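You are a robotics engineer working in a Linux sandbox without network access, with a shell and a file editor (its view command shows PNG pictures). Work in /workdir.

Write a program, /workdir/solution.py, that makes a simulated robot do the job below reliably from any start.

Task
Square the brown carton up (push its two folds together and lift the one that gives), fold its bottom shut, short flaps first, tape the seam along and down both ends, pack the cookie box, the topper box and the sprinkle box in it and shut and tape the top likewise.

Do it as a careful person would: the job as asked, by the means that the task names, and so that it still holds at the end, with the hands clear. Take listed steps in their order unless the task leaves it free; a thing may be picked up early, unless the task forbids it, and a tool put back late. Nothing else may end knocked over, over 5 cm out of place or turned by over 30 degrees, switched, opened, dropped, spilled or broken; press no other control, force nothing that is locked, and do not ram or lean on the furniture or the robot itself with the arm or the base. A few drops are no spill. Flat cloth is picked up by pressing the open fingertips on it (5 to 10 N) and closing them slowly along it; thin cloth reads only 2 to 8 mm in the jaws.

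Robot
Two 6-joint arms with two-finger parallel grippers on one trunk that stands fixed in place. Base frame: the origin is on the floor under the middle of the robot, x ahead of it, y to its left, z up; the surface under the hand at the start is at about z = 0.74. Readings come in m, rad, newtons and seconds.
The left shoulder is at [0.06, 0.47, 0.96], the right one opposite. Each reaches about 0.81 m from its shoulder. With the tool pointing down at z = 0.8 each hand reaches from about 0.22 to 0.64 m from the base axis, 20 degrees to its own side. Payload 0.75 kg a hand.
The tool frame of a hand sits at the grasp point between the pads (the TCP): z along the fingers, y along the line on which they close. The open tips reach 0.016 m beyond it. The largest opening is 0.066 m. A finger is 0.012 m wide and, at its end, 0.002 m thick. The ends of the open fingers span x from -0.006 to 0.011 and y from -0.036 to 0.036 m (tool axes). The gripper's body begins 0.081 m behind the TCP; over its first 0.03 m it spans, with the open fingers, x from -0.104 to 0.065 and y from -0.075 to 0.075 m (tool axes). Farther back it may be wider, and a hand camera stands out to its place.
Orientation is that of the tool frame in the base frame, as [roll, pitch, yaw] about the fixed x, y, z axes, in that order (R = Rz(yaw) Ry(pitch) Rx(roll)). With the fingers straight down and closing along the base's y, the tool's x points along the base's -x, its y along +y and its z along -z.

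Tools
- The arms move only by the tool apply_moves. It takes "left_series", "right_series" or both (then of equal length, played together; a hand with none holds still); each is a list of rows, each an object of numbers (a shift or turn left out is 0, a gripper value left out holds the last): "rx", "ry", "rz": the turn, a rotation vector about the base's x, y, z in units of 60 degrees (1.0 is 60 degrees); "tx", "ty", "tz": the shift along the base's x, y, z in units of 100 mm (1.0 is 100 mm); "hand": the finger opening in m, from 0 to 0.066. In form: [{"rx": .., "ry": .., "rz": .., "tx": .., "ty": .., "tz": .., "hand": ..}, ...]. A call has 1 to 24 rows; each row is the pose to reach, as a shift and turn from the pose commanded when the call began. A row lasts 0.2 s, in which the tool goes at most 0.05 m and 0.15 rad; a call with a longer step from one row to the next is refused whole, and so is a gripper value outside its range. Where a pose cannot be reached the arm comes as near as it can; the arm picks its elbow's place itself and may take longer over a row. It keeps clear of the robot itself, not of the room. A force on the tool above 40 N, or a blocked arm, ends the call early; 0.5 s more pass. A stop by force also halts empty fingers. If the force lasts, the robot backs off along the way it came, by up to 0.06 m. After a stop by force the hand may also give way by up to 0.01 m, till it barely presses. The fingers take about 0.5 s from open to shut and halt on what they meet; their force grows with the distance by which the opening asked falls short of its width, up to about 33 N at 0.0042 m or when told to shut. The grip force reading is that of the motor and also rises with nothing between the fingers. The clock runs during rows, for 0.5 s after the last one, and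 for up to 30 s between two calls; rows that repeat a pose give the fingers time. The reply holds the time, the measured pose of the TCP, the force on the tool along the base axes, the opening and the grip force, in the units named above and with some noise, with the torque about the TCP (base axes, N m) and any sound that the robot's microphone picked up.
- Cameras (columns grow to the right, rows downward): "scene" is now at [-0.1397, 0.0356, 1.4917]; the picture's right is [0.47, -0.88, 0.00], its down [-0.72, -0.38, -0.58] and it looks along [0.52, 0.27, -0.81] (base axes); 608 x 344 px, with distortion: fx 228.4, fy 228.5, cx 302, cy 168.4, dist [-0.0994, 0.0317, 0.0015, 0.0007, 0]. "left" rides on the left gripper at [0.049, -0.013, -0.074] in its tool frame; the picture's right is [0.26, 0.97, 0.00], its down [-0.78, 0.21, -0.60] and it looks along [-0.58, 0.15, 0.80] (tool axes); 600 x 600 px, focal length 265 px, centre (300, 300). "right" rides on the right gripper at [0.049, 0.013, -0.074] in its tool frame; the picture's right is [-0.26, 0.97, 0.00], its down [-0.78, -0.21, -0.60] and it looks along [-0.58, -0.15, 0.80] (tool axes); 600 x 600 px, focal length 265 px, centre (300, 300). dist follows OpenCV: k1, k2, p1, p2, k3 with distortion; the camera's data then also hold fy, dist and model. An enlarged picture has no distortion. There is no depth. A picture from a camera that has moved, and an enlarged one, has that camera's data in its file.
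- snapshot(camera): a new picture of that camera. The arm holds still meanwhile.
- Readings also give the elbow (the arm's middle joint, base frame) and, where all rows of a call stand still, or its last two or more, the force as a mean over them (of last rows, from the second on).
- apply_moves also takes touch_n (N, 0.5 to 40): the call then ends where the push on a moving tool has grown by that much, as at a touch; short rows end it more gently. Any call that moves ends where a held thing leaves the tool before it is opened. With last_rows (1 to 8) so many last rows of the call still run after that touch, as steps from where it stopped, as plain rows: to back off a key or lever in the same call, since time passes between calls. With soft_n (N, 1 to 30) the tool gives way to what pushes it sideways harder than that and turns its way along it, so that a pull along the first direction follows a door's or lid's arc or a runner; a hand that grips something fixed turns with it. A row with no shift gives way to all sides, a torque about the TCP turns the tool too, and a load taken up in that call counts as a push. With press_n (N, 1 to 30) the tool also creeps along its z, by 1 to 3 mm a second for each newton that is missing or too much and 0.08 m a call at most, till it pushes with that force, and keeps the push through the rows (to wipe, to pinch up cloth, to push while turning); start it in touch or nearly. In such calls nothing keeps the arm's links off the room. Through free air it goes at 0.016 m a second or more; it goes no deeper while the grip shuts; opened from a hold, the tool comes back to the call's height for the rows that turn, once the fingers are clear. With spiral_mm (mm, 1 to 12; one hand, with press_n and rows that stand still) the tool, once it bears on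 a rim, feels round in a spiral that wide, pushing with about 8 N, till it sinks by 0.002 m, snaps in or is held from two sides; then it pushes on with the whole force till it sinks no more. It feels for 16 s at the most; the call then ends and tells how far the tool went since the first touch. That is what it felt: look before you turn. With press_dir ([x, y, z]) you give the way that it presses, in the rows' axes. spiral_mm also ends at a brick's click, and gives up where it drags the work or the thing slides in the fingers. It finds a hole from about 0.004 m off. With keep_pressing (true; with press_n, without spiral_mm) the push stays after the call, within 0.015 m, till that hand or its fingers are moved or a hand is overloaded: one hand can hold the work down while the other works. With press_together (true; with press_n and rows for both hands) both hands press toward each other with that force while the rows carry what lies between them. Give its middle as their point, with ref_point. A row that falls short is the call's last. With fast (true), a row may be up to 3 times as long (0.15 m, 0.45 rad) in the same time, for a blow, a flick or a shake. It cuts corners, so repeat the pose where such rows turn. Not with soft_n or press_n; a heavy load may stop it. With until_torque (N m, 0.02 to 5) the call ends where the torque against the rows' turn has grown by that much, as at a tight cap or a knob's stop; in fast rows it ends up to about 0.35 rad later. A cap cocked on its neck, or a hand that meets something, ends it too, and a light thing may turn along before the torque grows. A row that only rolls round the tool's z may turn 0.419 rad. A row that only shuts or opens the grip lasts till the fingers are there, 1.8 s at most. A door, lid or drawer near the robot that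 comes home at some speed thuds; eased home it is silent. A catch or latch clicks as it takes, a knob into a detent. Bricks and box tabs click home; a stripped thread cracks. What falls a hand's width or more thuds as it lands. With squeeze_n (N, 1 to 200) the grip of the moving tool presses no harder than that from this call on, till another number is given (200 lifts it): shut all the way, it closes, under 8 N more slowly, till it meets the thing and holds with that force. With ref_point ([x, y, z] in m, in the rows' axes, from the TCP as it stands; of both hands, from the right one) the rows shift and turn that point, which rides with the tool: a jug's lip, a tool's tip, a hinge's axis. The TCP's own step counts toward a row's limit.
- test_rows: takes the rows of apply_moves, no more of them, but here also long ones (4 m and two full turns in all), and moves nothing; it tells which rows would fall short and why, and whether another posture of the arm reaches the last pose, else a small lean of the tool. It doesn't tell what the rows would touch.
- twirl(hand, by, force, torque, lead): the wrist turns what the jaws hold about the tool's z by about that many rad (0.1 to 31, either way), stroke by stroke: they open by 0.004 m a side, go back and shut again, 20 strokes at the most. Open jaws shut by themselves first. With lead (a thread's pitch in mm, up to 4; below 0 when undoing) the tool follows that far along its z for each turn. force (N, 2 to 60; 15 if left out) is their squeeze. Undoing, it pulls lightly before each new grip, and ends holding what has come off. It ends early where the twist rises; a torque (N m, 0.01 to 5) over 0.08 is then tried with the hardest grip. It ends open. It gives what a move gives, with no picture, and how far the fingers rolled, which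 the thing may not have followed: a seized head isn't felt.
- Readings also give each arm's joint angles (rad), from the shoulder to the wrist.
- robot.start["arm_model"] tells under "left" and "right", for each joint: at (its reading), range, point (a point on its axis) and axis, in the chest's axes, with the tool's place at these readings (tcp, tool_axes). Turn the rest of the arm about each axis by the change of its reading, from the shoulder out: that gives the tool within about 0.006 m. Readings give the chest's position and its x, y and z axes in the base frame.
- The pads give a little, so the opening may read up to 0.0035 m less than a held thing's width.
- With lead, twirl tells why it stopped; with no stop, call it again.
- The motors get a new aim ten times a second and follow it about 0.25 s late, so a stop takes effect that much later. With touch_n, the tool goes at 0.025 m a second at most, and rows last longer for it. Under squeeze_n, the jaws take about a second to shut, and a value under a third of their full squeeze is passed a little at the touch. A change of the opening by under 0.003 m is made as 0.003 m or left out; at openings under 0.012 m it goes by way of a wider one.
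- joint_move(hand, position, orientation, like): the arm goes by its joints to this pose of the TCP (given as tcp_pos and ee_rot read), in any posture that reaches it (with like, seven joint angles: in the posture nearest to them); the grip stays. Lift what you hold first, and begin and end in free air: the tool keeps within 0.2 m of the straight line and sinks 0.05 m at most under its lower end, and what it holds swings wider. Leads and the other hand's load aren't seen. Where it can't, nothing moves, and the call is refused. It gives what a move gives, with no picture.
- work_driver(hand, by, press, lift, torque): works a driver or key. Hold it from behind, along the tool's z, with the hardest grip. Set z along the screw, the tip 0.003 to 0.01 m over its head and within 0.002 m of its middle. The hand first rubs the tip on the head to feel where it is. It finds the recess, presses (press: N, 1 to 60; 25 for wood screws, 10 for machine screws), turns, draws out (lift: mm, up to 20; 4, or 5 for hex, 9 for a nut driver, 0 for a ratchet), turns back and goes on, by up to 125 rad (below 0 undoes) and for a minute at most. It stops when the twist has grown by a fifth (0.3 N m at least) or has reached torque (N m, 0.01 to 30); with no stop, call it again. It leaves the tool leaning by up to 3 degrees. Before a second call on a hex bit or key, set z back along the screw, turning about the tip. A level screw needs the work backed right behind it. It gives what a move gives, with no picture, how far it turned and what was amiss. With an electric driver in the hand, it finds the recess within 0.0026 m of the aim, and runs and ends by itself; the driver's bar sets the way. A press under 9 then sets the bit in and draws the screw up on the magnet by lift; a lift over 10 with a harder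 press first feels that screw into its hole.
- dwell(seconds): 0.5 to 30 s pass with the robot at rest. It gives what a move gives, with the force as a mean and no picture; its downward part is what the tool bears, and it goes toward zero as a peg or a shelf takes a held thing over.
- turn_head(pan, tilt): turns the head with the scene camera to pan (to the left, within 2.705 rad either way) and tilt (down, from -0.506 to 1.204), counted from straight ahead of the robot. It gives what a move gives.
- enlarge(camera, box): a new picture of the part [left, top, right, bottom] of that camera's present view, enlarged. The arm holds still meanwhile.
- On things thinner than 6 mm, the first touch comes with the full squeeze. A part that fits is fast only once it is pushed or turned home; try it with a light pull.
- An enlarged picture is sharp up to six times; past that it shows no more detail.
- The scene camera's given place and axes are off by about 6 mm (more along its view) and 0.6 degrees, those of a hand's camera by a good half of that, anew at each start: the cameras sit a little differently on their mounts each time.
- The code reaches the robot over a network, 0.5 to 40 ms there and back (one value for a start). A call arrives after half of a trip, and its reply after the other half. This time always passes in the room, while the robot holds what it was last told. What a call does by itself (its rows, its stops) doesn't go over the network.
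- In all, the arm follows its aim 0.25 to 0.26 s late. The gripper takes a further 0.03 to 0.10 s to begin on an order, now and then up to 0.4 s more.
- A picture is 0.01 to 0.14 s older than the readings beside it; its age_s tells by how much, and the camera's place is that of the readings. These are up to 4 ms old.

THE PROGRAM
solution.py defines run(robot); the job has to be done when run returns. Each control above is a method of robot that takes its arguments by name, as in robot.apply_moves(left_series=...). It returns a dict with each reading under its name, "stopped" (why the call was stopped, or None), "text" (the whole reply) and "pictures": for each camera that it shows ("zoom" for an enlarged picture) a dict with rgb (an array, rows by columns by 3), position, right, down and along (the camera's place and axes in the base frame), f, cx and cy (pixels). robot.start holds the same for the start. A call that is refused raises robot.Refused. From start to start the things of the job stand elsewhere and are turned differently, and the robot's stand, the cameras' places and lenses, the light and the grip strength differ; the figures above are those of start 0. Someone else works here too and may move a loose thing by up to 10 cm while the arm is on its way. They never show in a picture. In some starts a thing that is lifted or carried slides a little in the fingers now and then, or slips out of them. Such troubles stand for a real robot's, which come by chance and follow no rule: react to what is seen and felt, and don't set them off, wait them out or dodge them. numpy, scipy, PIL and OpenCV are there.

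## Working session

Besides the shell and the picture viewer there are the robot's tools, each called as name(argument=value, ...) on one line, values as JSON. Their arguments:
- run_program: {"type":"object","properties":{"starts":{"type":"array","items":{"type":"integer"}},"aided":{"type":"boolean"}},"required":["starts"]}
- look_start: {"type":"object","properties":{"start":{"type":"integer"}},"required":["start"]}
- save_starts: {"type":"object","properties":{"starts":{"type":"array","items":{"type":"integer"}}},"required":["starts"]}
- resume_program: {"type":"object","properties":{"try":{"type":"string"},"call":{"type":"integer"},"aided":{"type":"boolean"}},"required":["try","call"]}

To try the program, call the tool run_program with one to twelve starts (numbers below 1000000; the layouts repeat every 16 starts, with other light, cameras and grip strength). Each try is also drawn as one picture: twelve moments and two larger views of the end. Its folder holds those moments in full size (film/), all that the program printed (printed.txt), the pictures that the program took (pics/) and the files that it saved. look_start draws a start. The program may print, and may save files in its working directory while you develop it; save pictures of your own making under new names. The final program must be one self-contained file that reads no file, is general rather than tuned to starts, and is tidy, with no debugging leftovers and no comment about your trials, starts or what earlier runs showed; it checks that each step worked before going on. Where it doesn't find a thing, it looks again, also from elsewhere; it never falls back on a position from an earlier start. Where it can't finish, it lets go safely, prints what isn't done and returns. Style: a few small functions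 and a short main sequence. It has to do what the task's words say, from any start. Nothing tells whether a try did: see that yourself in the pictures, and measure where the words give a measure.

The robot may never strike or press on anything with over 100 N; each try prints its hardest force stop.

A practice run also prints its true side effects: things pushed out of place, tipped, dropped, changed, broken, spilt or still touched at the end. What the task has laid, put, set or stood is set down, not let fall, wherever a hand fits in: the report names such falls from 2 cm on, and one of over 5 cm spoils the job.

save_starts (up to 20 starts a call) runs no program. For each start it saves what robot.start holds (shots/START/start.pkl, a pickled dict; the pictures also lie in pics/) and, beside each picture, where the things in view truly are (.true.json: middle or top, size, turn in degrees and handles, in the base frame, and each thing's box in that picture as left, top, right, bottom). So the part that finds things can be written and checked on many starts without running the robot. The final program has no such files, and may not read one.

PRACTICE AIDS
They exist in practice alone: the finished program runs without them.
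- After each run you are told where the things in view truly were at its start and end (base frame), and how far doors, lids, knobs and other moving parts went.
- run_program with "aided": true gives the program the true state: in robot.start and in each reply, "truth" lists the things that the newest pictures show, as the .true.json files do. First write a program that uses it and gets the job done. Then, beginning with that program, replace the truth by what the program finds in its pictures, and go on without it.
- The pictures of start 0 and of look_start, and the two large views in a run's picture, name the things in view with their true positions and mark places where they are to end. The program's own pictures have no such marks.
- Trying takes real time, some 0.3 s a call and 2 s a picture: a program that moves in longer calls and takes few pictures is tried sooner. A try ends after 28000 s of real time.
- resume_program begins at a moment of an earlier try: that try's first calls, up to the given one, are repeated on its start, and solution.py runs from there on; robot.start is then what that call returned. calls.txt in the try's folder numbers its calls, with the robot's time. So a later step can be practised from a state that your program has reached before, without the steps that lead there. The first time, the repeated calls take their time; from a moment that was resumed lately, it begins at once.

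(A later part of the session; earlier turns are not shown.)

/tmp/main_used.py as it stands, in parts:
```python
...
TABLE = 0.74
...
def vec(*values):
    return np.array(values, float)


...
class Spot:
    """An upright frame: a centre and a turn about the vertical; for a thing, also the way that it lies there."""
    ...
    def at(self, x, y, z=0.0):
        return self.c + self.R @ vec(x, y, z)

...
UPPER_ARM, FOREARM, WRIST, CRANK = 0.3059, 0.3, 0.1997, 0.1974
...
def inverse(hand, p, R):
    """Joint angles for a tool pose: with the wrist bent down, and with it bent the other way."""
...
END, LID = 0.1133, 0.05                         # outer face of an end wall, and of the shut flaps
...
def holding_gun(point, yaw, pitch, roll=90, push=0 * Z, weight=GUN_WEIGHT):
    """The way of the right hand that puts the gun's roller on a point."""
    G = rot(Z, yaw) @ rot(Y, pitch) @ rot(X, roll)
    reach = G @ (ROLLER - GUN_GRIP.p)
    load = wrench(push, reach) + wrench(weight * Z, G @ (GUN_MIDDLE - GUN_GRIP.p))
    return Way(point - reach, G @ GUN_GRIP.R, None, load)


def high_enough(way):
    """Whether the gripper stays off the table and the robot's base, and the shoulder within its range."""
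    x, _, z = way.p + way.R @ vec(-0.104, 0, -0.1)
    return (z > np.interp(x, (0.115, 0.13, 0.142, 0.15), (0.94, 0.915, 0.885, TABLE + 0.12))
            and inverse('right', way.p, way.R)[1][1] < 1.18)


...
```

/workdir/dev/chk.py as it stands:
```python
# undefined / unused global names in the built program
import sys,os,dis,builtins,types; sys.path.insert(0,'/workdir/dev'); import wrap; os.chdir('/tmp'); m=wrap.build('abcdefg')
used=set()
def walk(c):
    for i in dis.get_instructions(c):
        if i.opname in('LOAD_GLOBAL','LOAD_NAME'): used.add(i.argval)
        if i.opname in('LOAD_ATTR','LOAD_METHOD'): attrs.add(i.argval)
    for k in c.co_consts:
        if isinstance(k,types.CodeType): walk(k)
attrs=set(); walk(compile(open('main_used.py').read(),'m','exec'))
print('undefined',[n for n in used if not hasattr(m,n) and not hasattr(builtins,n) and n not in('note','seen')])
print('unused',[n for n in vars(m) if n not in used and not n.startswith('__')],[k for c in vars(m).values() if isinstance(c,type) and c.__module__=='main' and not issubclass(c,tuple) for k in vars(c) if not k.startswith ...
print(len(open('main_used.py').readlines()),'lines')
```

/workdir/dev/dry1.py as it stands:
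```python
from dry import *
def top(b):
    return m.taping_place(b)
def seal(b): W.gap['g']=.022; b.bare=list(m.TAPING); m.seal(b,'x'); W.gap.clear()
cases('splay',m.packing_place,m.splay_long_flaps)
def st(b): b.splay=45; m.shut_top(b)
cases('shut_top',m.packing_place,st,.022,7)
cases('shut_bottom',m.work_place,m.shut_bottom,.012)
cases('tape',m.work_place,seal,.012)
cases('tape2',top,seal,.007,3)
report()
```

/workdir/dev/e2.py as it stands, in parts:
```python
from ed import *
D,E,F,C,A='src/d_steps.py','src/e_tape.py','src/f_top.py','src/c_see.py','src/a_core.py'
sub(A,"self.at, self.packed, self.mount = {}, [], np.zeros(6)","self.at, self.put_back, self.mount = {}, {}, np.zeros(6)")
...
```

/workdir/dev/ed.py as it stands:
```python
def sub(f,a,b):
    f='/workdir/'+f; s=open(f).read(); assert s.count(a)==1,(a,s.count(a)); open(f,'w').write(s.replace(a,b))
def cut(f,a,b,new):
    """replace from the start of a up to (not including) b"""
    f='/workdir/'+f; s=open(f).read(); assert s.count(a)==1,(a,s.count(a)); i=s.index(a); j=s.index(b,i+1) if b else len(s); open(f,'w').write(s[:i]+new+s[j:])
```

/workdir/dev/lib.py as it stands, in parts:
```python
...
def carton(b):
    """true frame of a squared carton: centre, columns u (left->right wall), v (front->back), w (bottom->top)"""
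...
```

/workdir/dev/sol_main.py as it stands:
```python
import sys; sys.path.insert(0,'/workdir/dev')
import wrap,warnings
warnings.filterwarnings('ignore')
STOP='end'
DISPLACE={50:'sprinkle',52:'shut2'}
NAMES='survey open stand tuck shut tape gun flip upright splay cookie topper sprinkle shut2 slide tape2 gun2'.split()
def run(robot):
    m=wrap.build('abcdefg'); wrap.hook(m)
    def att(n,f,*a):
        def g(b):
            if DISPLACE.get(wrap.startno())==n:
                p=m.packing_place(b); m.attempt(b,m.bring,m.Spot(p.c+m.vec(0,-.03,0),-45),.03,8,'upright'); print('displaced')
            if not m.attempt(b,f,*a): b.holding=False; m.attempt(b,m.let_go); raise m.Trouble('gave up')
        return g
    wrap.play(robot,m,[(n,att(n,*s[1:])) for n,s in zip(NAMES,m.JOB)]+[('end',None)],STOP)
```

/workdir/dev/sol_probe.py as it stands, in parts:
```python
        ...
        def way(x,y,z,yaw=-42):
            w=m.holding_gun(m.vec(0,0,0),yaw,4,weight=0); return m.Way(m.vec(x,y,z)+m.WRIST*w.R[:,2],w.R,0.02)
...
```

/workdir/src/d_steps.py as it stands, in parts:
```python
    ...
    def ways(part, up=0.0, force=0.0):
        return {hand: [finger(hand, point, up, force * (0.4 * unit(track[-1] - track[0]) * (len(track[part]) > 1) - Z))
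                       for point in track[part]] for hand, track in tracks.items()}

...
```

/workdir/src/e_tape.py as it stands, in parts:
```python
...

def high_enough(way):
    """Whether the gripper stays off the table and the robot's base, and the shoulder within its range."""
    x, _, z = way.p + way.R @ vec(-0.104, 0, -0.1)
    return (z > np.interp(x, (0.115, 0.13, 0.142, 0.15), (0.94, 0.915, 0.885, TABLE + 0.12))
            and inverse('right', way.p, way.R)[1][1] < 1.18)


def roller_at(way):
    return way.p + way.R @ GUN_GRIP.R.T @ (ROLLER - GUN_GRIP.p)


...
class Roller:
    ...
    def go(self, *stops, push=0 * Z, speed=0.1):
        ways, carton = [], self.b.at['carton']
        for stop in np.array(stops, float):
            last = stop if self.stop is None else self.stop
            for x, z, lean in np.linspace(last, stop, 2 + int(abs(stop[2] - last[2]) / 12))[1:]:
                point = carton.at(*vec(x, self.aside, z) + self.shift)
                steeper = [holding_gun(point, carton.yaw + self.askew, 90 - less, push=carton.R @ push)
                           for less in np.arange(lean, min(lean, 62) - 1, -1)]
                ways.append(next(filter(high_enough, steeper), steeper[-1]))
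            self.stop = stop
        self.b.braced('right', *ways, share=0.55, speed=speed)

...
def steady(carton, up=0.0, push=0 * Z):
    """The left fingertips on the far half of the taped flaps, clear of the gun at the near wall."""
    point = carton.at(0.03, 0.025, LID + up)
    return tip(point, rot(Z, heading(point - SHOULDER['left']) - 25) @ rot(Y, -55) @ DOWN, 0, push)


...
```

View /workdir/runs/072_start51/film.png

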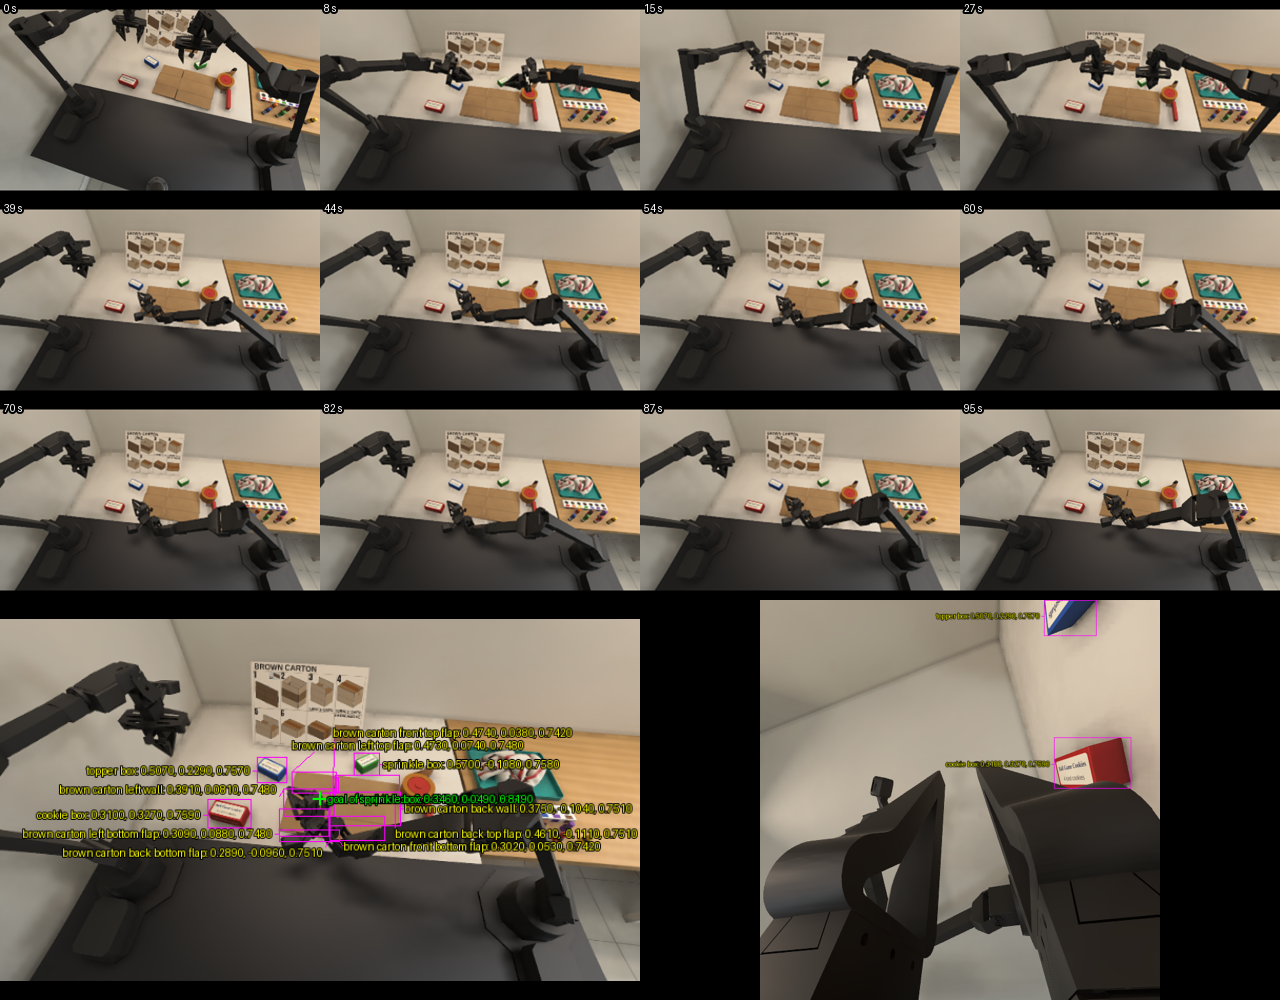

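```bash
cd /workdir; cat > dev/dry6.py <<'E'
from dry import *
def he2(way):
    x,_,z=way.p-m.WRIST*way.R[:,2]
    return m.high_enough(way) and z>np.interp(x,(.15,.19,.21,.23),(.876,.86,.838,.79))
for c,sh,ask in (((.501,-.05,-49),0,4),((.501,-.05,-49),-.02,4),((.501,0,-43),0,4),((.501,0,-43),-.012,7),((.505,-.03,-46),-.005,2),((.495,.02,-41),-.01,4)):
    c=m.Spot(m.vec(c[0],c[1],.79),c[2]); print(c.c,c.yaw,sh,ask)
    for x,z in ((-.014,.036),(0,.036),(0,.056),(0,.02),(0,.004)):
        p=c.at(-m.OUTSIDE+x+sh,.006,z); o=[]
        for l in range(86,61,-1):
            w=m.holding_gun(p,c.yaw+ask,90-l)
            if m.high_enough(w): break
        o='old lean %d wrist %s pt %s'%(l,w.p-m.WRIST*w.R[:,2],(w.p+w.R@m.vec(-.104,0,-.1))[::2])
        for k in range(31):
            w=m.holding_gun(p,c.yaw+ask,4+max(0,k-7),90-min(k,7))
            if he2(w): break
        print('  ',x,z,o,'| new roll',min(k,7),'lean',86-max(0,k-7),w.p-m.WRIST*w.R[:,2],m.inverse('right',w.p,w.R)[1][[1,4]])
E
cd dev; python dry6.py; grep "sighted \[-90" ../runs/071_start51/log.txt; grep "carton top shut" ../runs/071_start51/log.txt
```

```text
[ 0.501 -0.05   0.79 ] -49 0 4
   -0.014 0.036 old lean 86 wrist [0.153 0.051 0.872] pt [0.15  0.879] | new roll 1 lean 86 [0.154 0.051 0.875] [ 1.052 -0.843]
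   0 0.036 old lean 86 wrist [0.162 0.04  0.872] pt [0.159 0.879] | new roll 0 lean 86 [0.162 0.04  0.872] [ 1.032 -0.872]
   0 0.056 old lean 86 wrist [0.162 0.04  0.892] pt [0.159 0.899] | new roll 0 lean 86 [0.162 0.04  0.892] [ 0.985 -0.853]
   0 0.02 old lean 86 wrist [0.162 0.04  0.856] pt [0.159 0.863] | new roll 5 lean 86 [0.165 0.042 0.873] [ 1.038 -0.788]
   0 0.004 old lean 83 wrist [0.164 0.038 0.849] pt [0.161 0.862] | new roll 7 lean 84 [0.169 0.041 0.869] [ 1.046 -0.755]
[ 0.501 -0.05   0.79 ] -49 -0.02 4
   -0.014 0.036 old lean 83 wrist [0.142 0.064 0.881] pt [0.139 0.894] | new roll 7 lean 86 [0.145 0.068 0.895] [ 1.06  -0.725]
   0 0.036 old lean 86 wrist [0.149 0.055 0.872] pt [0.146 0.879] | new roll 2 lean 86 [0.15  0.056 0.879] [ 1.057 -0.821]
   0 0.056 old lean 86 wrist [0.149 0.055 0.892] pt [0.146 0.899] | new roll 0 lean 86 [0.149 0.055 0.892] [ 1.023 -0.841]
   0 0.02 old lean 84 wrist [0.15  0.054 0.862] pt [0.148 0.873] | new roll 6 lean 86 [0.153 0.057 0.876] [ 1.071 -0.759]
   0 0.004 old lean 82 wrist [0.152 0.053 0.852] pt [0.149 0.867] | new roll 7 lean 82 [0.158 0.054 0.875] [ 1.065 -0.74 ]
[0.501 0.    0.79 ] -43 0 4
   -0.014 0.036 old lean 79 wrist [0.15  0.059 0.894] pt [0.133 0.913] | new roll 7 lean 82 [0.153 0.064 0.907] [ 1.02  -0.632]
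   0 0.036 old lean 83 wrist [0.157 0.052 0.881] pt [0.139 0.894] | new roll 7 lean 86 [0.159 0.057 0.895] [ 1.03  -0.651]
   0 0.056 old lean 86 wrist [0.155 0.054 0.892] pt [0.137 0.899] | new roll 0 lean 86 [0.155 0.054 0.892] [ 1.023 -0.772]
   0 0.02 old lean 81 wrist [0.158 0.051 0.871] pt [0.141 0.888] | new roll 7 lean 83 [0.162 0.055 0.888] [ 1.04  -0.655]
   0 0.004 old lean 79 wrist [0.16  0.05  0.862] pt [0.143 0.881] | new roll 7 lean 81 [0.164 0.053 0.878] [ 1.059 -0.662]
[0.501 0.    0.79 ] -43 -0.012 7
   -0.014 0.036 old lean 76 wrist [0.146 0.052 0.902] pt [0.123 0.928] | new roll 7 lean 78 [0.151 0.055 0.919] [ 0.966 -0.604]
   0 0.036 old lean 78 wrist [0.155 0.044 0.897] pt [0.131 0.918] | new roll 7 lean 81 [0.158 0.048 0.91 ] [ 0.967 -0.622]
   0 0.056 old lean 81 wrist [0.152 0.046 0.907] pt [0.127 0.924] | new roll 7 lean 84 [0.155 0.051 0.921] [ 0.949 -0.612]
   0 0.02 old lean 76 wrist [0.157 0.042 0.886] pt [0.134 0.912] | new roll 7 lean 79 [0.16  0.047 0.9  ] [ 0.985 -0.632]
   0 0.004 old lean 74 wrist [0.159 0.041 0.876] pt [0.137 0.905] | new roll 7 lean 77 [0.163 0.045 0.89 ] [ 1.004 -0.642]
[ 0.505 -0.03   0.79 ] -46 -0.005 2
   -0.014 0.036 old lean 85 wrist [0.149 0.064 0.875] pt [0.143 0.884] | new roll 2 lean 86 [0.149 0.066 0.879] [ 1.09  -0.789]
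   0 0.036 old lean 86 wrist [0.158 0.055 0.872] pt [0.152 0.879] | new roll 1 lean 86 [0.158 0.055 0.875] [ 1.068 -0.815]
   0 0.056 old lean 86 wrist [0.158 0.055 0.892] pt [0.152 0.899] | new roll 0 lean 86 [0.158 0.055 0.892] [ 1.028 -0.817]
   0 0.02 old lean 86 wrist [0.158 0.055 0.856] pt [0.152 0.863] | new roll 5 lean 86 [0.161 0.057 0.873] [ 1.082 -0.752]
   0 0.004 old lean 83 wrist [0.16  0.053 0.849] pt [0.155 0.862] | new roll 7 lean 83 [0.166 0.055 0.872] [ 1.08  -0.717]
[0.495 0.02  0.79 ] -41 -0.01 4
   -0.014 0.036 old lean 74 wrist [0.14  0.07  0.908] pt [0.12  0.937] | new roll 7 lean 77 [0.144 0.073 0.922] [ 1.018 -0.583]
   0 0.036 old lean 77 wrist [0.147 0.063 0.899] pt [0.126 0.923] | new roll 7 lean 79 [0.152 0.066 0.916] [ 1.009 -0.594]
   0 0.056 old lean 80 wrist [0.144 0.065 0.911] pt [0.122 0.929] | new roll 7 lean 82 [0.148 0.069 0.927] [ 0.993 -0.587]
   0 0.02 old lean 74 wrist [0.15  0.06  0.892] pt [0.13  0.921] | new roll 7 lean 77 [0.154 0.064 0.906] [ 1.026 -0.602]
   0 0.004 old lean 72 wrist [0.152 0.059 0.882] pt [0.133 0.914] | new roll 7 lean 75 [0.157 0.062 0.896] [ 1.043 -0.61 ]
[152] sighted [-90 80 86] true[-88 6 74] cant[2 1] lag[-1 2 4] sh[-5 -3 0]+6 Tq0.35 w21.8 c[11 -8 0]-0 snap g[-35 8 -2] 
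[342] sighted [-90 80 86] true[-89 -3 79] cant[4 0] lag[1 1 -1] sh[-5 -2 0]-0 Tq0.36 w21.8 c[6 -8 0]-0 snap g[-34 7 -1] 
 see[288] carton top shut [363 29] -18 skew-0 fl-0,-0 q0.95 err[-10 8]0.3
 see[295] carton top shut [505 -46] -49 skew0 fl-0,-0 q0.89 err[-6 7]0.5
 see[296] carton top shut [505 -45] -49 skew-0 fl0,-0 q0.88 err[-6 8]0.2
 see[369] carton top shut [502 -45] -49 skew-0 fl0,-0 q0.88
```

```bash
cd /workdir; cat > /tmp/e.py <<'E'
from ed import *
cut('src/e_tape.py','def high_enough(way):','def roller_at','''def high_enough(way):
    """Whether the gripper and the wrist stay off the table and the robot's base, and the shoulder within its range."""
    body, wrist = way.p + way.R @ vec(-0.104, 0, -0.1), way.p - WRIST * way.R[:, 2]
    return (body[2] > np.interp(body[0], (0.115, 0.13, 0.142, 0.15), (0.94, 0.915, 0.885, TABLE + 0.12))
            and wrist[2] > np.interp(wrist[0], (0.15, 0.19, 0.21, 0.23), (0.882, 0.866, 0.842, 0.8))
            and inverse('right', way.p, way.R)[1][1] < 1.18)


''')
cut('src/e_tape.py',"                steeper = [","            self.stop = stop",'''                raised = [holding_gun(point, carton.yaw + self.askew, 90 - lean + max(0, k - 7), 90 - min(k, 7), carton.R @ push)
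                          for k in range(max(1, int(lean) - 55))]       # where it is too low: first canted, then steeper
                ways.append(next(filter(high_enough, raised), raised[-1]))
''')
sub('src/e_tape.py',"carton.at(0.03, 0.025, LID + up)","carton.at(0.02, 0.045, LID + up)")
sub('src/e_tape.py',"SHOULDER['left']) - 25)","SHOULDER['left']) - 32)")
E
cd dev; PYTHONPATH=. python /tmp/e.py; cat >> dry1.py <<'E'
E
python dry1.py; cd ..; python dev/chk.py
```

```text
('shut_bottom', 'r wrist') 0.009 left shut (0.29, -0.21, 0.012, 0.012, -4) [ 0.323 -0.008  1.025]
('shut_top', 'r limit') 0.098 short shut (0.3, -0.333, 0.022, 0.022, 7) [0.502 0.042 0.82 ]
('shut_top', 'r wrist') 0.033  (0.3, -0.333, 0.022, 0.022, 7) [0.547 0.03  0.897]
('splay', 'l railtable') 0.001 inside (0.212, -0.276, 0, 0, 0) [0.396 0.147 0.847]
('tape', 'r wrist') 0.005 sighted (0.3, -0.333, 0.012, 0.012, 4) [ 0.695 -0.09   0.951]
('tape2', 'r limit') 0.083 sighted (0.29, -0.21, 0.007, 0.007, 3) [ 0.75  -0.165  0.877]
('tape2', 'r rail') -0.001 bear (0.216, -0.208, -0.007, 0.007, 0) [0.276 0.219 0.867]
('tape2', 'r railtable') 0.004 bear (0.212, -0.276, 0.007, 0.007, -3) [0.322 0.206 0.848]
('tape2', 'r wrist') 0.008 sighted (0.29, -0.21, 0.007, 0.007, -3) [0.289 0.264 0.93 ]
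undefined []
unused ['JOINT_RANGE', 'run'] []
1820 lines
```

```bash
cd /workdir; sed -i "s/^DISPLACE=.*/DISPLACE={52:'sprinkle',60:'splay'}/" dev/sol_main.py; cp dev/sol_main.py solution.py
```

```text
(no output)
```

run_program(starts=[13,50,24,39,52,46,48,57,58,60,61,63], aided=true)

```text
start 13: the program ran to its end; ended at 971 s after 544 calls; force stops 0; side effects: none; picture: runs/073_start13/film.png
truly, at the start (base frame, m): brown carton middle [0.324, 0.243, 0.742], turned -80.0 degrees; cookie box middle [0.449, 0.414, 0.759], turned 170.0 degrees; brown carton inside top [0.282, 0.236, 0.818], turned -80.0 degrees; topper box middle [0.596, 0.278, 0.757], turned 12.0 degrees; sprinkle box middle [0.572, -0.066, 0.758], turned -8.0 degrees; brown carton back bottom flap middle [0.265, 0.08, 0.751], turned to 0.0 degrees (shut 90.0, open 0.0); brown carton back wall middle [0.35, 0.096, 0.751], turned to 178.0 degrees (shut 90.0, open 0.0); brown carton left top flap middle [0.399, 0.292, 0.748], turned to 0.0 degrees (shut 90.0, open 0.0); brown carton back top flap middle [0.435, 0.111, 0.751], turned to 0.0 degrees (shut 90.0, open 0.0); brown carton left wall middle [0.317, 0.278, 0.748], turned to 2.0 degrees (shut 90.0, open 0.0); brown carton left bottom flap middle [0.236, 0.263, 0.748], turned to 0.0 degrees (shut 90.0, open 0.0); brown carton front top flap middle [0.409, 0.258, 0.742], turned to 0.0 degrees (shut 90.0, open 0.0); red tape gun middle [0.412, -0.208, 0.769], turned 0.0 degrees; brown carton front bottom flap middle [0.239, 0.228, 0.742], turned to 0.0 degrees (shut 90.0, open 0.0)
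truly, at the end (base frame, m): brown carton middle [0.464, -0.082, 0.79], turned 139.0 degrees; cookie box middle [0.48, 0.011, 0.766], turned 48.0 degrees; topper box middle [0.536, -0.034, 0.763], turned -132.0 degrees; small dropper bottle middle [0.308, -0.429, 0.773], turned -115.0 degrees; small dropper bottle middle [0.348, -0.471, 0.773], turned -90.0 degrees; small dropper bottle middle [0.308, -0.513, 0.773], turned -65.0 degrees; small dropper bottle middle [0.348, -0.555, 0.773], turned -115.0 degrees; small dropper bottle middle [0.308, -0.597, 0.773], turned -90.0 degrees; colour holder middle [0.418, -0.555, 0.753], turned -90.0 degrees; red tape gun middle [0.416, -0.223, 0.769], turned -2.0 degrees; small dropper bottle middle [0.348, -0.639, 0.773], turned -65.0 degrees; small dropper bottle middle [0.308, -0.681, 0.773], turned -115.0 degrees; striped tea towel middle [0.607, -0.546, 0.767], its own corners [[0.62, -0.404, 0.766], [0.542, -0.546, 0.745], [0.688, -0.648, 0.747], [0.677, -0.562, 0.745]], 20% lying open; towel tray middle [0.593, -0.555, 0.752], turned -90.0 degrees; brown carton front top flap middle [0.489, -0.053, 0.838], turned to 90.3 degrees (shut 90.0, open 0.0); brown carton right wall middle [0.432, 0.05, 0.79], turned to 90.5 degrees (shut 90.0, open 0.0)
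truly, parts that move: brown carton back bottom flap turns from 90 (shut) to 0 (open) degrees: 0 at the start, 0 to 90.5 on the way, 90 at the end; brown carton back wall turns from 90 (shut) to 0 (open) degrees: 178 at the start, 45 to 178 on the way, 89.5 at the end; brown carton left top flap turns from 90 (shut) to 0 (open) degrees: 0 at the start, 0 to 151.4 on the way, 90.9 at the end; brown carton back top flap turns from 90 (shut) to 0 (open) degrees: 0 at the start, -81.4 to 90.3 on the way, 89.8 at the end; brown carton left wall turns from 90 (shut) to 0 (open) degrees: 2 at the start, 2 to 135 on the way, 90.5 at the end; brown carton left bottom flap turns from 90 (shut) to 0 (open) degrees: 0 at the start, -0.8 to 155.2 on the way, 89.7 at the end; brown carton front top flap turns from 90 (shut) to 0 (open) degrees: 0 at the start, -92.4 to 90.3 on the way, 90.3 at the end; brown carton front bottom flap turns from 90 (shut) to 0 (open) degrees: 0 at the start, -0.5 to 90.5 on the way, 90 at the end
Not done: the tape does not look whole on the far end
stop before end call 544 rt 3506

start 50: the program ran to its end; ended at 683 s after 379 calls; force stops 0; side effects: none; picture: runs/073_start50/film.png
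truly, at the start (base frame, m): brown carton middle [0.452, 0.147, 0.742], turned -96.0 degrees; cookie box middle [0.42, 0.376, 0.759], turned -104.0 degrees; brown carton inside top [0.41, 0.152, 0.818], turned -96.0 degrees; topper box middle [0.707, 0.406, 0.757], turned 91.0 degrees; sprinkle box middle [0.695, -0.283, 0.758], turned 101.0 degrees; brown carton back bottom flap middle [0.35, 0.007, 0.751], turned to 0.0 degrees (shut 90.0, open 0.0); brown carton back wall middle [0.436, -0.002, 0.751], turned to 178.0 degrees (shut 90.0, open 0.0); brown carton back top flap middle [0.521, -0.011, 0.751], turned to 0.0 degrees (shut 90.0, open 0.0); brown carton left bottom flap middle [0.374, 0.191, 0.748], turned to 0.0 degrees (shut 90.0, open 0.0); brown carton front bottom flap middle [0.366, 0.156, 0.742], turned to 0.0 degrees (shut 90.0, open 0.0); brown carton left wall middle [0.456, 0.182, 0.748], turned to 2.0 degrees (shut 90.0, open 0.0); red tape gun middle [0.448, -0.285, 0.769], turned 10.0 degrees; brown carton front top flap middle [0.538, 0.138, 0.742], turned to 0.0 degrees (shut 90.0, open 0.0); brown carton left top flap middle [0.538, 0.173, 0.748], turned to 0.0 degrees (shut 90.0, open 0.0)
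truly, at the end (base frame, m): brown carton middle [0.45, -0.105, 0.79], turned 132.0 degrees; cookie box middle [0.479, -0.011, 0.766], turned -138.0 degrees; topper box middle [0.525, -0.065, 0.763], turned 41.0 degrees; small dropper bottle middle [0.358, -0.529, 0.773], turned -115.0 degrees; small dropper bottle middle [0.398, -0.571, 0.773], turned -90.0 degrees; red tape gun middle [0.454, -0.296, 0.769], turned 8.0 degrees; small dropper bottle middle [0.358, -0.613, 0.773], turned -65.0 degrees; small dropper bottle middle [0.398, -0.655, 0.773], turned -115.0 degrees; small dropper bottle middle [0.358, -0.697, 0.773], turned -90.0 degrees; colour holder middle [0.468, -0.655, 0.753], turned -90.0 degrees; brown carton front top flap middle [0.478, -0.08, 0.838], turned to 90.2 degrees (shut 90.0, open 0.0); brown carton left top flap middle [0.558, -0.109, 0.833], turned to 91.1 degrees (shut 90.0, open 0.0); small dropper bottle middle [0.398, -0.739, 0.773], turned -65.0 degrees
truly, parts that move: brown carton back bottom flap turns from 90 (shut) to 0 (open) degrees: 0 at the start, 0 to 90.5 on the way, 90 at the end; brown carton back wall turns from 90 (shut) to 0 (open) degrees: 178 at the start, 45 to 178 on the way, 89 at the end; brown carton back top flap turns from 90 (shut) to 0 (open) degrees: 0 at the start, -80.7 to 90.3 on the way, 90.3 at the end; brown carton left bottom flap turns from 90 (shut) to 0 (open) degrees: 0 at the start, -1 to 155 on the way, 89.7 at the end; brown carton front bottom flap turns from 90 (shut) to 0 (open) degrees: 0 at the start, -0.7 to 90.5 on the way, 90 at the end; brown carton left wall turns from 90 (shut) to 0 (open) degrees: 2 at the start, 2 to 135 on the way, 91 at the end; brown carton front top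 flap turns from 90 (shut) to 0 (open) degrees: 0 at the start, -93.1 to 90.4 on the way, 90.2 at the end; brown carton left top flap turns from 90 (shut) to 0 (open) degrees: 0 at the start, 0 to 151.4 on the way, 91.1 at the end
stop before end call 379 rt 2457

start 24: the program ran to its end; ended at 763 s after 459 calls; force stops 0; side effects: none; picture: runs/073_start24/film.png
truly, at the start (base frame, m): cookie box middle [0.437, 0.342, 0.759], turned 0.0 degrees; brown carton inside top [0.381, 0.14, 0.818], turned -90.0 degrees; topper box middle [0.613, 0.227, 0.757], turned -118.0 degrees; sprinkle box middle [0.621, -0.114, 0.758], turned -77.0 degrees; brown carton back bottom flap middle [0.337, -0.01, 0.751], turned to 0.0 degrees (shut 90.0, open 0.0); brown carton back wall middle [0.423, -0.01, 0.751], turned to 178.0 degrees (shut 90.0, open 0.0); brown carton back top flap middle [0.509, -0.01, 0.751], turned to 0.0 degrees (shut 90.0, open 0.0); brown carton front bottom flap middle [0.337, 0.14, 0.742], turned to 0.0 degrees (shut 90.0, open 0.0); brown carton left bottom flap middle [0.34, 0.175, 0.748], turned to 0.0 degrees (shut 90.0, open 0.0); brown carton left wall middle [0.423, 0.175, 0.748], turned to 2.0 degrees (shut 90.0, open 0.0); brown carton left top flap middle [0.505, 0.175, 0.748], turned to 0.0 degrees (shut 90.0, open 0.0); red tape gun middle [0.452, -0.321, 0.769], turned 10.0 degrees
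truly, at the end (base frame, m): brown carton middle [0.453, -0.099, 0.79], turned 135.0 degrees; cookie box middle [0.475, -0.009, 0.766], turned -136.0 degrees; topper box middle [0.526, -0.057, 0.763], turned 44.0 degrees; small dropper bottle middle [0.358, -0.529, 0.773], turned -115.0 degrees; red tape gun middle [0.453, -0.331, 0.769], turned 9.0 degrees; small dropper bottle middle [0.398, -0.571, 0.773], turned -90.0 degrees; small dropper bottle middle [0.358, -0.613, 0.773], turned -65.0 degrees; small dropper bottle middle [0.398, -0.655, 0.773], turned -115.0 degrees; small dropper bottle middle [0.358, -0.697, 0.773], turned -90.0 degrees; colour holder middle [0.468, -0.655, 0.753], turned -90.0 degrees; brown carton front top flap middle [0.479, -0.072, 0.838], turned to 90.1 degrees (shut 90.0, open 0.0); small dropper bottle middle [0.398, -0.739, 0.773], turned -65.0 degrees; brown carton left top flap middle [0.562, -0.097, 0.834], turned to 90.6 degrees (shut 90.0, open 0.0)
truly, parts that move: brown carton back bottom flap turns from 90 (shut) to 0 (open) degrees: 0 at the start, -1.7 to 90.5 on the way, 90 at the end; brown carton back wall turns from 90 (shut) to 0 (open) degrees: 178 at the start, 45 to 178 on the way, 88.2 at the end; brown carton back top flap turns from 90 (shut) to 0 (open) degrees: 0 at the start, -80.6 to 90.3 on the way, 90.3 at the end; brown carton front bottom flap turns from 90 (shut) to 0 (open) degrees: 0 at the start, -1.1 to 90.5 on the way, 90 at the end; brown carton left bottom flap turns from 90 (shut) to 0 (open) degrees: 0 at the start, -0.9 to 155.3 on the way, 89.7 at the end; brown carton left wall turns from 90 (shut) to 0 (open) degrees: 2 at the start, 2 to 135 on the way, 91.8 at the end; brown carton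 left top flap turns from 90 (shut) to 0 (open) degrees: 0 at the start, -0.9 to 150.7 on the way, 90.6 at the end; brown carton front top flap turns from 90 (shut) to 0 (open) degrees: 0 at the start, -92.7 to 90.4 on the way, 90.1 at the end
Trouble: a hand does not reach its place
Trouble: a hand does not reach its place
stop before end call 459 rt 2652

start 39: the program ran to its end; ended at 741 s after 427 calls; force stops 0; side effects: none; picture: runs/073_start39/film.png
truly, at the start (base frame, m): brown carton middle [0.419, 0.026, 0.742], turned -107.0 degrees; cookie box middle [0.391, 0.32, 0.759], turned -148.0 degrees; brown carton inside top [0.379, 0.038, 0.818], turned -107.0 degrees; topper box middle [0.512, 0.263, 0.757], turned 104.0 degrees; sprinkle box middle [0.634, -0.058, 0.758], turned -57.0 degrees; brown carton back wall middle [0.375, -0.118, 0.751], turned to 178.0 degrees (shut 90.0, open 0.0); brown carton back bottom flap middle [0.293, -0.092, 0.751], turned to 0.0 degrees (shut 90.0, open 0.0); brown carton back top flap middle [0.458, -0.143, 0.751], turned to 0.0 degrees (shut 90.0, open 0.0); brown carton front bottom flap middle [0.337, 0.051, 0.742], turned to 0.0 degrees (shut 90.0, open 0.0); brown carton left wall middle [0.43, 0.059, 0.748], turned to 2.0 degrees (shut 90.0, open 0.0); brown carton left bottom flap middle [0.351, 0.083, 0.748], turned to 0.0 degrees (shut 90.0, open 0.0); brown carton front top flap middle [0.502, 0.0, 0.742], turned to 0.0 degrees (shut 90.0, open 0.0); brown carton left top flap middle [0.508, 0.035, 0.748], turned to 0.0 degrees (shut 90.0, open 0.0); red tape gun middle [0.545, -0.271, 0.769], turned 27.0 degrees
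truly, at the end (base frame, m): brown carton middle [0.453, -0.097, 0.79], turned 136.0 degrees; cookie box middle [0.474, -0.008, 0.766], turned 44.0 degrees; topper box middle [0.526, -0.057, 0.763], turned 45.0 degrees; small dropper bottle middle [0.358, -0.529, 0.773], turned -115.0 degrees; small dropper bottle middle [0.398, -0.571, 0.773], turned -90.0 degrees; small dropper bottle middle [0.358, -0.613, 0.773], turned -65.0 degrees; small dropper bottle middle [0.398, -0.655, 0.773], turned -115.0 degrees; red tape gun middle [0.554, -0.279, 0.769], turned 25.0 degrees; small dropper bottle middle [0.358, -0.697, 0.773], turned -90.0 degrees; colour holder middle [0.468, -0.655, 0.753], turned -90.0 degrees; brown carton front top flap middle [0.479, -0.07, 0.838], turned to 90.3 degrees (shut 90.0, open 0.0); small dropper bottle middle [0.398, -0.739, 0.773], turned -65.0 degrees; brown carton left top flap middle [0.561, -0.094, 0.833], turned to 91.1 degrees (shut 90.0, open 0.0)
truly, parts that move: brown carton back wall turns from 90 (shut) to 0 (open) degrees: 178 at the start, 45 to 178 on the way, 88.8 at the end; brown carton back bottom flap turns from 90 (shut) to 0 (open) degrees: 0 at the start, 0 to 90.5 on the way, 90 at the end; brown carton back top flap turns from 90 (shut) to 0 (open) degrees: 0 at the start, -81.4 to 90.3 on the way, 90.3 at the end; brown carton front bottom flap turns from 90 (shut) to 0 (open) degrees: 0 at the start, -0.4 to 90.5 on the way, 90 at the end; brown carton left wall turns from 90 (shut) to 0 (open) degrees: 2 at the start, 2 to 135 on the way, 91.2 at the end; brown carton left bottom flap turns from 90 (shut) to 0 (open) degrees: 0 at the start, -0.9 to 155.4 on the way, 89.7 at the end; brown carton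 front top flap turns from 90 (shut) to 0 (open) degrees: 0 at the start, -93.2 to 90.4 on the way, 90.3 at the end; brown carton left top flap turns from 90 (shut) to 0 (open) degrees: 0 at the start, 0 to 151.6 on the way, 91.1 at the end
stop before end call 427 rt 2519

start 52: the program ran to its end; ended at 733 s after 394 calls; force stops 0; side effects: none; picture: runs/073_start52/film.png
truly, at the start (base frame, m): brown carton middle [0.365, 0.117, 0.742], turned -62.0 degrees; cookie box middle [0.338, 0.438, 0.759], turned -24.0 degrees; brown carton inside top [0.328, 0.097, 0.818], turned -62.0 degrees; topper box middle [0.596, 0.213, 0.757], turned -17.0 degrees; sprinkle box middle [0.576, -0.162, 0.758], turned 57.0 degrees; brown carton back bottom flap middle [0.36, -0.056, 0.751], turned to 0.0 degrees (shut 90.0, open 0.0); brown carton back wall middle [0.436, -0.015, 0.751], turned to 178.0 degrees (shut 90.0, open 0.0); brown carton front bottom flap middle [0.289, 0.076, 0.742], turned to 0.0 degrees (shut 90.0, open 0.0); brown carton left bottom flap middle [0.276, 0.109, 0.748], turned to 0.0 degrees (shut 90.0, open 0.0); brown carton back top flap middle [0.512, 0.026, 0.751], turned to 0.0 degrees (shut 90.0, open 0.0); brown carton left wall middle [0.348, 0.148, 0.748], turned to 2.0 degrees (shut 90.0, open 0.0); brown carton front top flap middle [0.441, 0.158, 0.742], turned to 0.0 degrees (shut 90.0, open 0.0); brown carton left top flap middle [0.421, 0.187, 0.748], turned to 0.0 degrees (shut 90.0, open 0.0); red tape gun middle [0.43, -0.326, 0.769], turned 14.0 degrees
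truly, at the end (base frame, m): brown carton middle [0.443, -0.096, 0.79], turned 132.0 degrees; cookie box middle [0.462, -0.006, 0.766], turned -138.0 degrees; topper box middle [0.509, -0.058, 0.762], turned -138.0 degrees; small dropper bottle middle [0.308, -0.529, 0.773], turned -115.0 degrees; small dropper bottle middle [0.348, -0.571, 0.773], turned -90.0 degrees; red tape gun middle [0.431, -0.332, 0.769], turned 11.0 degrees; small dropper bottle middle [0.308, -0.613, 0.773], turned -65.0 degrees; small dropper bottle middle [0.348, -0.655, 0.773], turned -115.0 degrees; colour holder middle [0.418, -0.655, 0.753], turned -90.0 degrees; small dropper bottle middle [0.308, -0.697, 0.773], turned -90.0 degrees; brown carton front top flap middle [0.472, -0.07, 0.839], turned to 89.2 degrees (shut 90.0, open 0.0); small dropper bottle middle [0.348, -0.739, 0.773], turned -65.0 degrees; brown carton left top flap middle [0.55, -0.099, 0.834], turned to 90.8 degrees (shut 90.0, open 0.0)
truly, parts that move: brown carton back bottom flap turns from 90 (shut) to 0 (open) degrees: 0 at the start, 0 to 90.5 on the way, 90 at the end; brown carton back wall turns from 90 (shut) to 0 (open) degrees: 178 at the start, 45 to 178 on the way, 90.1 at the end; brown carton front bottom flap turns from 90 (shut) to 0 (open) degrees: 0 at the start, -1.7 to 90.4 on the way, 90 at the end; brown carton left bottom flap turns from 90 (shut) to 0 (open) degrees: 0 at the start, -2.2 to 155.4 on the way, 89.7 at the end; brown carton back top flap turns from 90 (shut) to 0 (open) degrees: 0 at the start, -80.5 to 90.3 on the way, 89.8 at the end; brown carton left wall turns from 90 (shut) to 0 (open) degrees: 2 at the start, 2 to 135 on the way, 89.9 at the end; brown carton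 front top flap turns from 90 (shut) to 0 (open) degrees: 0 at the start, -91.6 to 90.3 on the way, 89.2 at the end; brown carton left top flap turns from 90 (shut) to 0 (open) degrees: 0 at the start, 0 to 151.2 on the way, 90.8 at the end
stop before end call 394 rt 2548

start 46: the program ran to its end; ended at 697 s after 385 calls; force stops 0; side effects: none; picture: runs/073_start46/film.png
truly, at the start (base frame, m): brown carton middle [0.388, 0.118, 0.742], turned -49.0 degrees; cookie box middle [0.324, 0.354, 0.759], turned 106.0 degrees; brown carton inside top [0.356, 0.091, 0.818], turned -49.0 degrees; topper box middle [0.671, 0.388, 0.757], turned -119.0 degrees; sprinkle box middle [0.681, -0.229, 0.758], turned 101.0 degrees; brown carton back bottom flap middle [0.42, -0.052, 0.751], turned to 0.0 degrees (shut 90.0, open 0.0); brown carton front bottom flap middle [0.322, 0.062, 0.742], turned to 0.0 degrees (shut 90.0, open 0.0); brown carton left bottom flap middle [0.302, 0.091, 0.748], turned to 0.0 degrees (shut 90.0, open 0.0); brown carton back wall middle [0.485, 0.005, 0.751], turned to 178.0 degrees (shut 90.0, open 0.0); brown carton left wall middle [0.365, 0.145, 0.748], turned to 2.0 degrees (shut 90.0, open 0.0); brown carton left top flap middle [0.427, 0.198, 0.748], turned to 0.0 degrees (shut 90.0, open 0.0); brown carton back top flap middle [0.551, 0.061, 0.751], turned to 0.0 degrees (shut 90.0, open 0.0); brown carton front top flap middle [0.453, 0.174, 0.742], turned to 0.0 degrees (shut 90.0, open 0.0); red tape gun middle [0.396, -0.309, 0.769], turned 25.0 degrees; carton leaflet middle [0.743, 0.068, 0.873], turned -86.0 degrees
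truly, at the end (base frame, m): brown carton middle [0.435, -0.104, 0.79], turned 133.0 degrees; cookie box middle [0.462, -0.014, 0.766], turned 43.0 degrees; topper box middle [0.512, -0.067, 0.763], turned 42.0 degrees; sprinkle box middle [0.463, -0.021, 0.803], turned 44.0 degrees; small dropper bottle middle [0.308, -0.529, 0.773], turned -115.0 degrees; red tape gun middle [0.404, -0.311, 0.769], turned 23.0 degrees; small dropper bottle middle [0.348, -0.571, 0.773], turned -90.0 degrees; small dropper bottle middle [0.308, -0.613, 0.773], turned -65.0 degrees; small dropper bottle middle [0.348, -0.655, 0.773], turned -115.0 degrees; small dropper bottle middle [0.308, -0.697, 0.773], turned -90.0 degrees; colour holder middle [0.418, -0.655, 0.753], turned -90.0 degrees; brown carton front top flap middle [0.463, -0.078, 0.838], turned to 90.2 degrees (shut 90.0, open 0.0); small dropper bottle middle [0.348, -0.739, 0.773], turned -65.0 degrees; brown carton left top flap middle [0.542, -0.107, 0.834], turned to 90.1 degrees (shut 90.0, open 0.0)
truly, parts that move: brown carton back bottom flap turns from 90 (shut) to 0 (open) degrees: 0 at the start, 0 to 90.5 on the way, 90 at the end; brown carton front bottom flap turns from 90 (shut) to 0 (open) degrees: 0 at the start, -1.7 to 90.5 on the way, 90 at the end; brown carton left bottom flap turns from 90 (shut) to 0 (open) degrees: 0 at the start, -1.5 to 154.8 on the way, 89.7 at the end; brown carton back wall turns from 90 (shut) to 0 (open) degrees: 178 at the start, 45 to 178 on the way, 89.2 at the end; brown carton left wall turns from 90 (shut) to 0 (open) degrees: 2 at the start, 2 to 135 on the way, 90.8 at the end; brown carton left top flap turns from 90 (shut) to 0 (open) degrees: 0 at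 the start, 0 to 149.9 on the way, 90.1 at the end; brown carton back top flap turns from 90 (shut) to 0 (open) degrees: 0 at the start, -80.6 to 90.3 on the way, 90.3 at the end; brown carton front top flap turns from 90 (shut) to 0 (open) degrees: 0 at the start, -92.4 to 90.3 on the way, 90.2 at the end
stop before end call 385 rt 2398

start 48: the program ran to its end; ended at 678 s after 385 calls; force stops 0; side effects: none; picture: runs/073_start48/film.png
truly, at the start (base frame, m): brown carton middle [0.351, 0.137, 0.742], turned -71.0 degrees; cookie box middle [0.591, 0.167, 0.759], turned 154.0 degrees; brown carton inside top [0.312, 0.124, 0.818], turned -71.0 degrees; topper box middle [0.59, 0.387, 0.757], turned -179.0 degrees; sprinkle box middle [0.588, -0.134, 0.758], turned 13.0 degrees; brown carton back bottom flap middle [0.319, -0.033, 0.751], turned to 0.0 degrees (shut 90.0, open 0.0); brown carton left top flap middle [0.418, 0.197, 0.748], turned to 0.0 degrees (shut 90.0, open 0.0); brown carton back wall middle [0.4, -0.005, 0.751], turned to 178.0 degrees (shut 90.0, open 0.0); brown carton front top flap middle [0.433, 0.165, 0.742], turned to 0.0 degrees (shut 90.0, open 0.0); brown carton left wall middle [0.34, 0.17, 0.748], turned to 2.0 degrees (shut 90.0, open 0.0); brown carton front bottom flap middle [0.27, 0.109, 0.742], turned to 0.0 degrees (shut 90.0, open 0.0); brown carton left bottom flap middle [0.262, 0.144, 0.748], turned to 0.0 degrees (shut 90.0, open 0.0); brown carton back top flap middle [0.482, 0.024, 0.751], turned to 0.0 degrees (shut 90.0, open 0.0); red tape gun middle [0.468, -0.303, 0.769], turned 20.0 degrees
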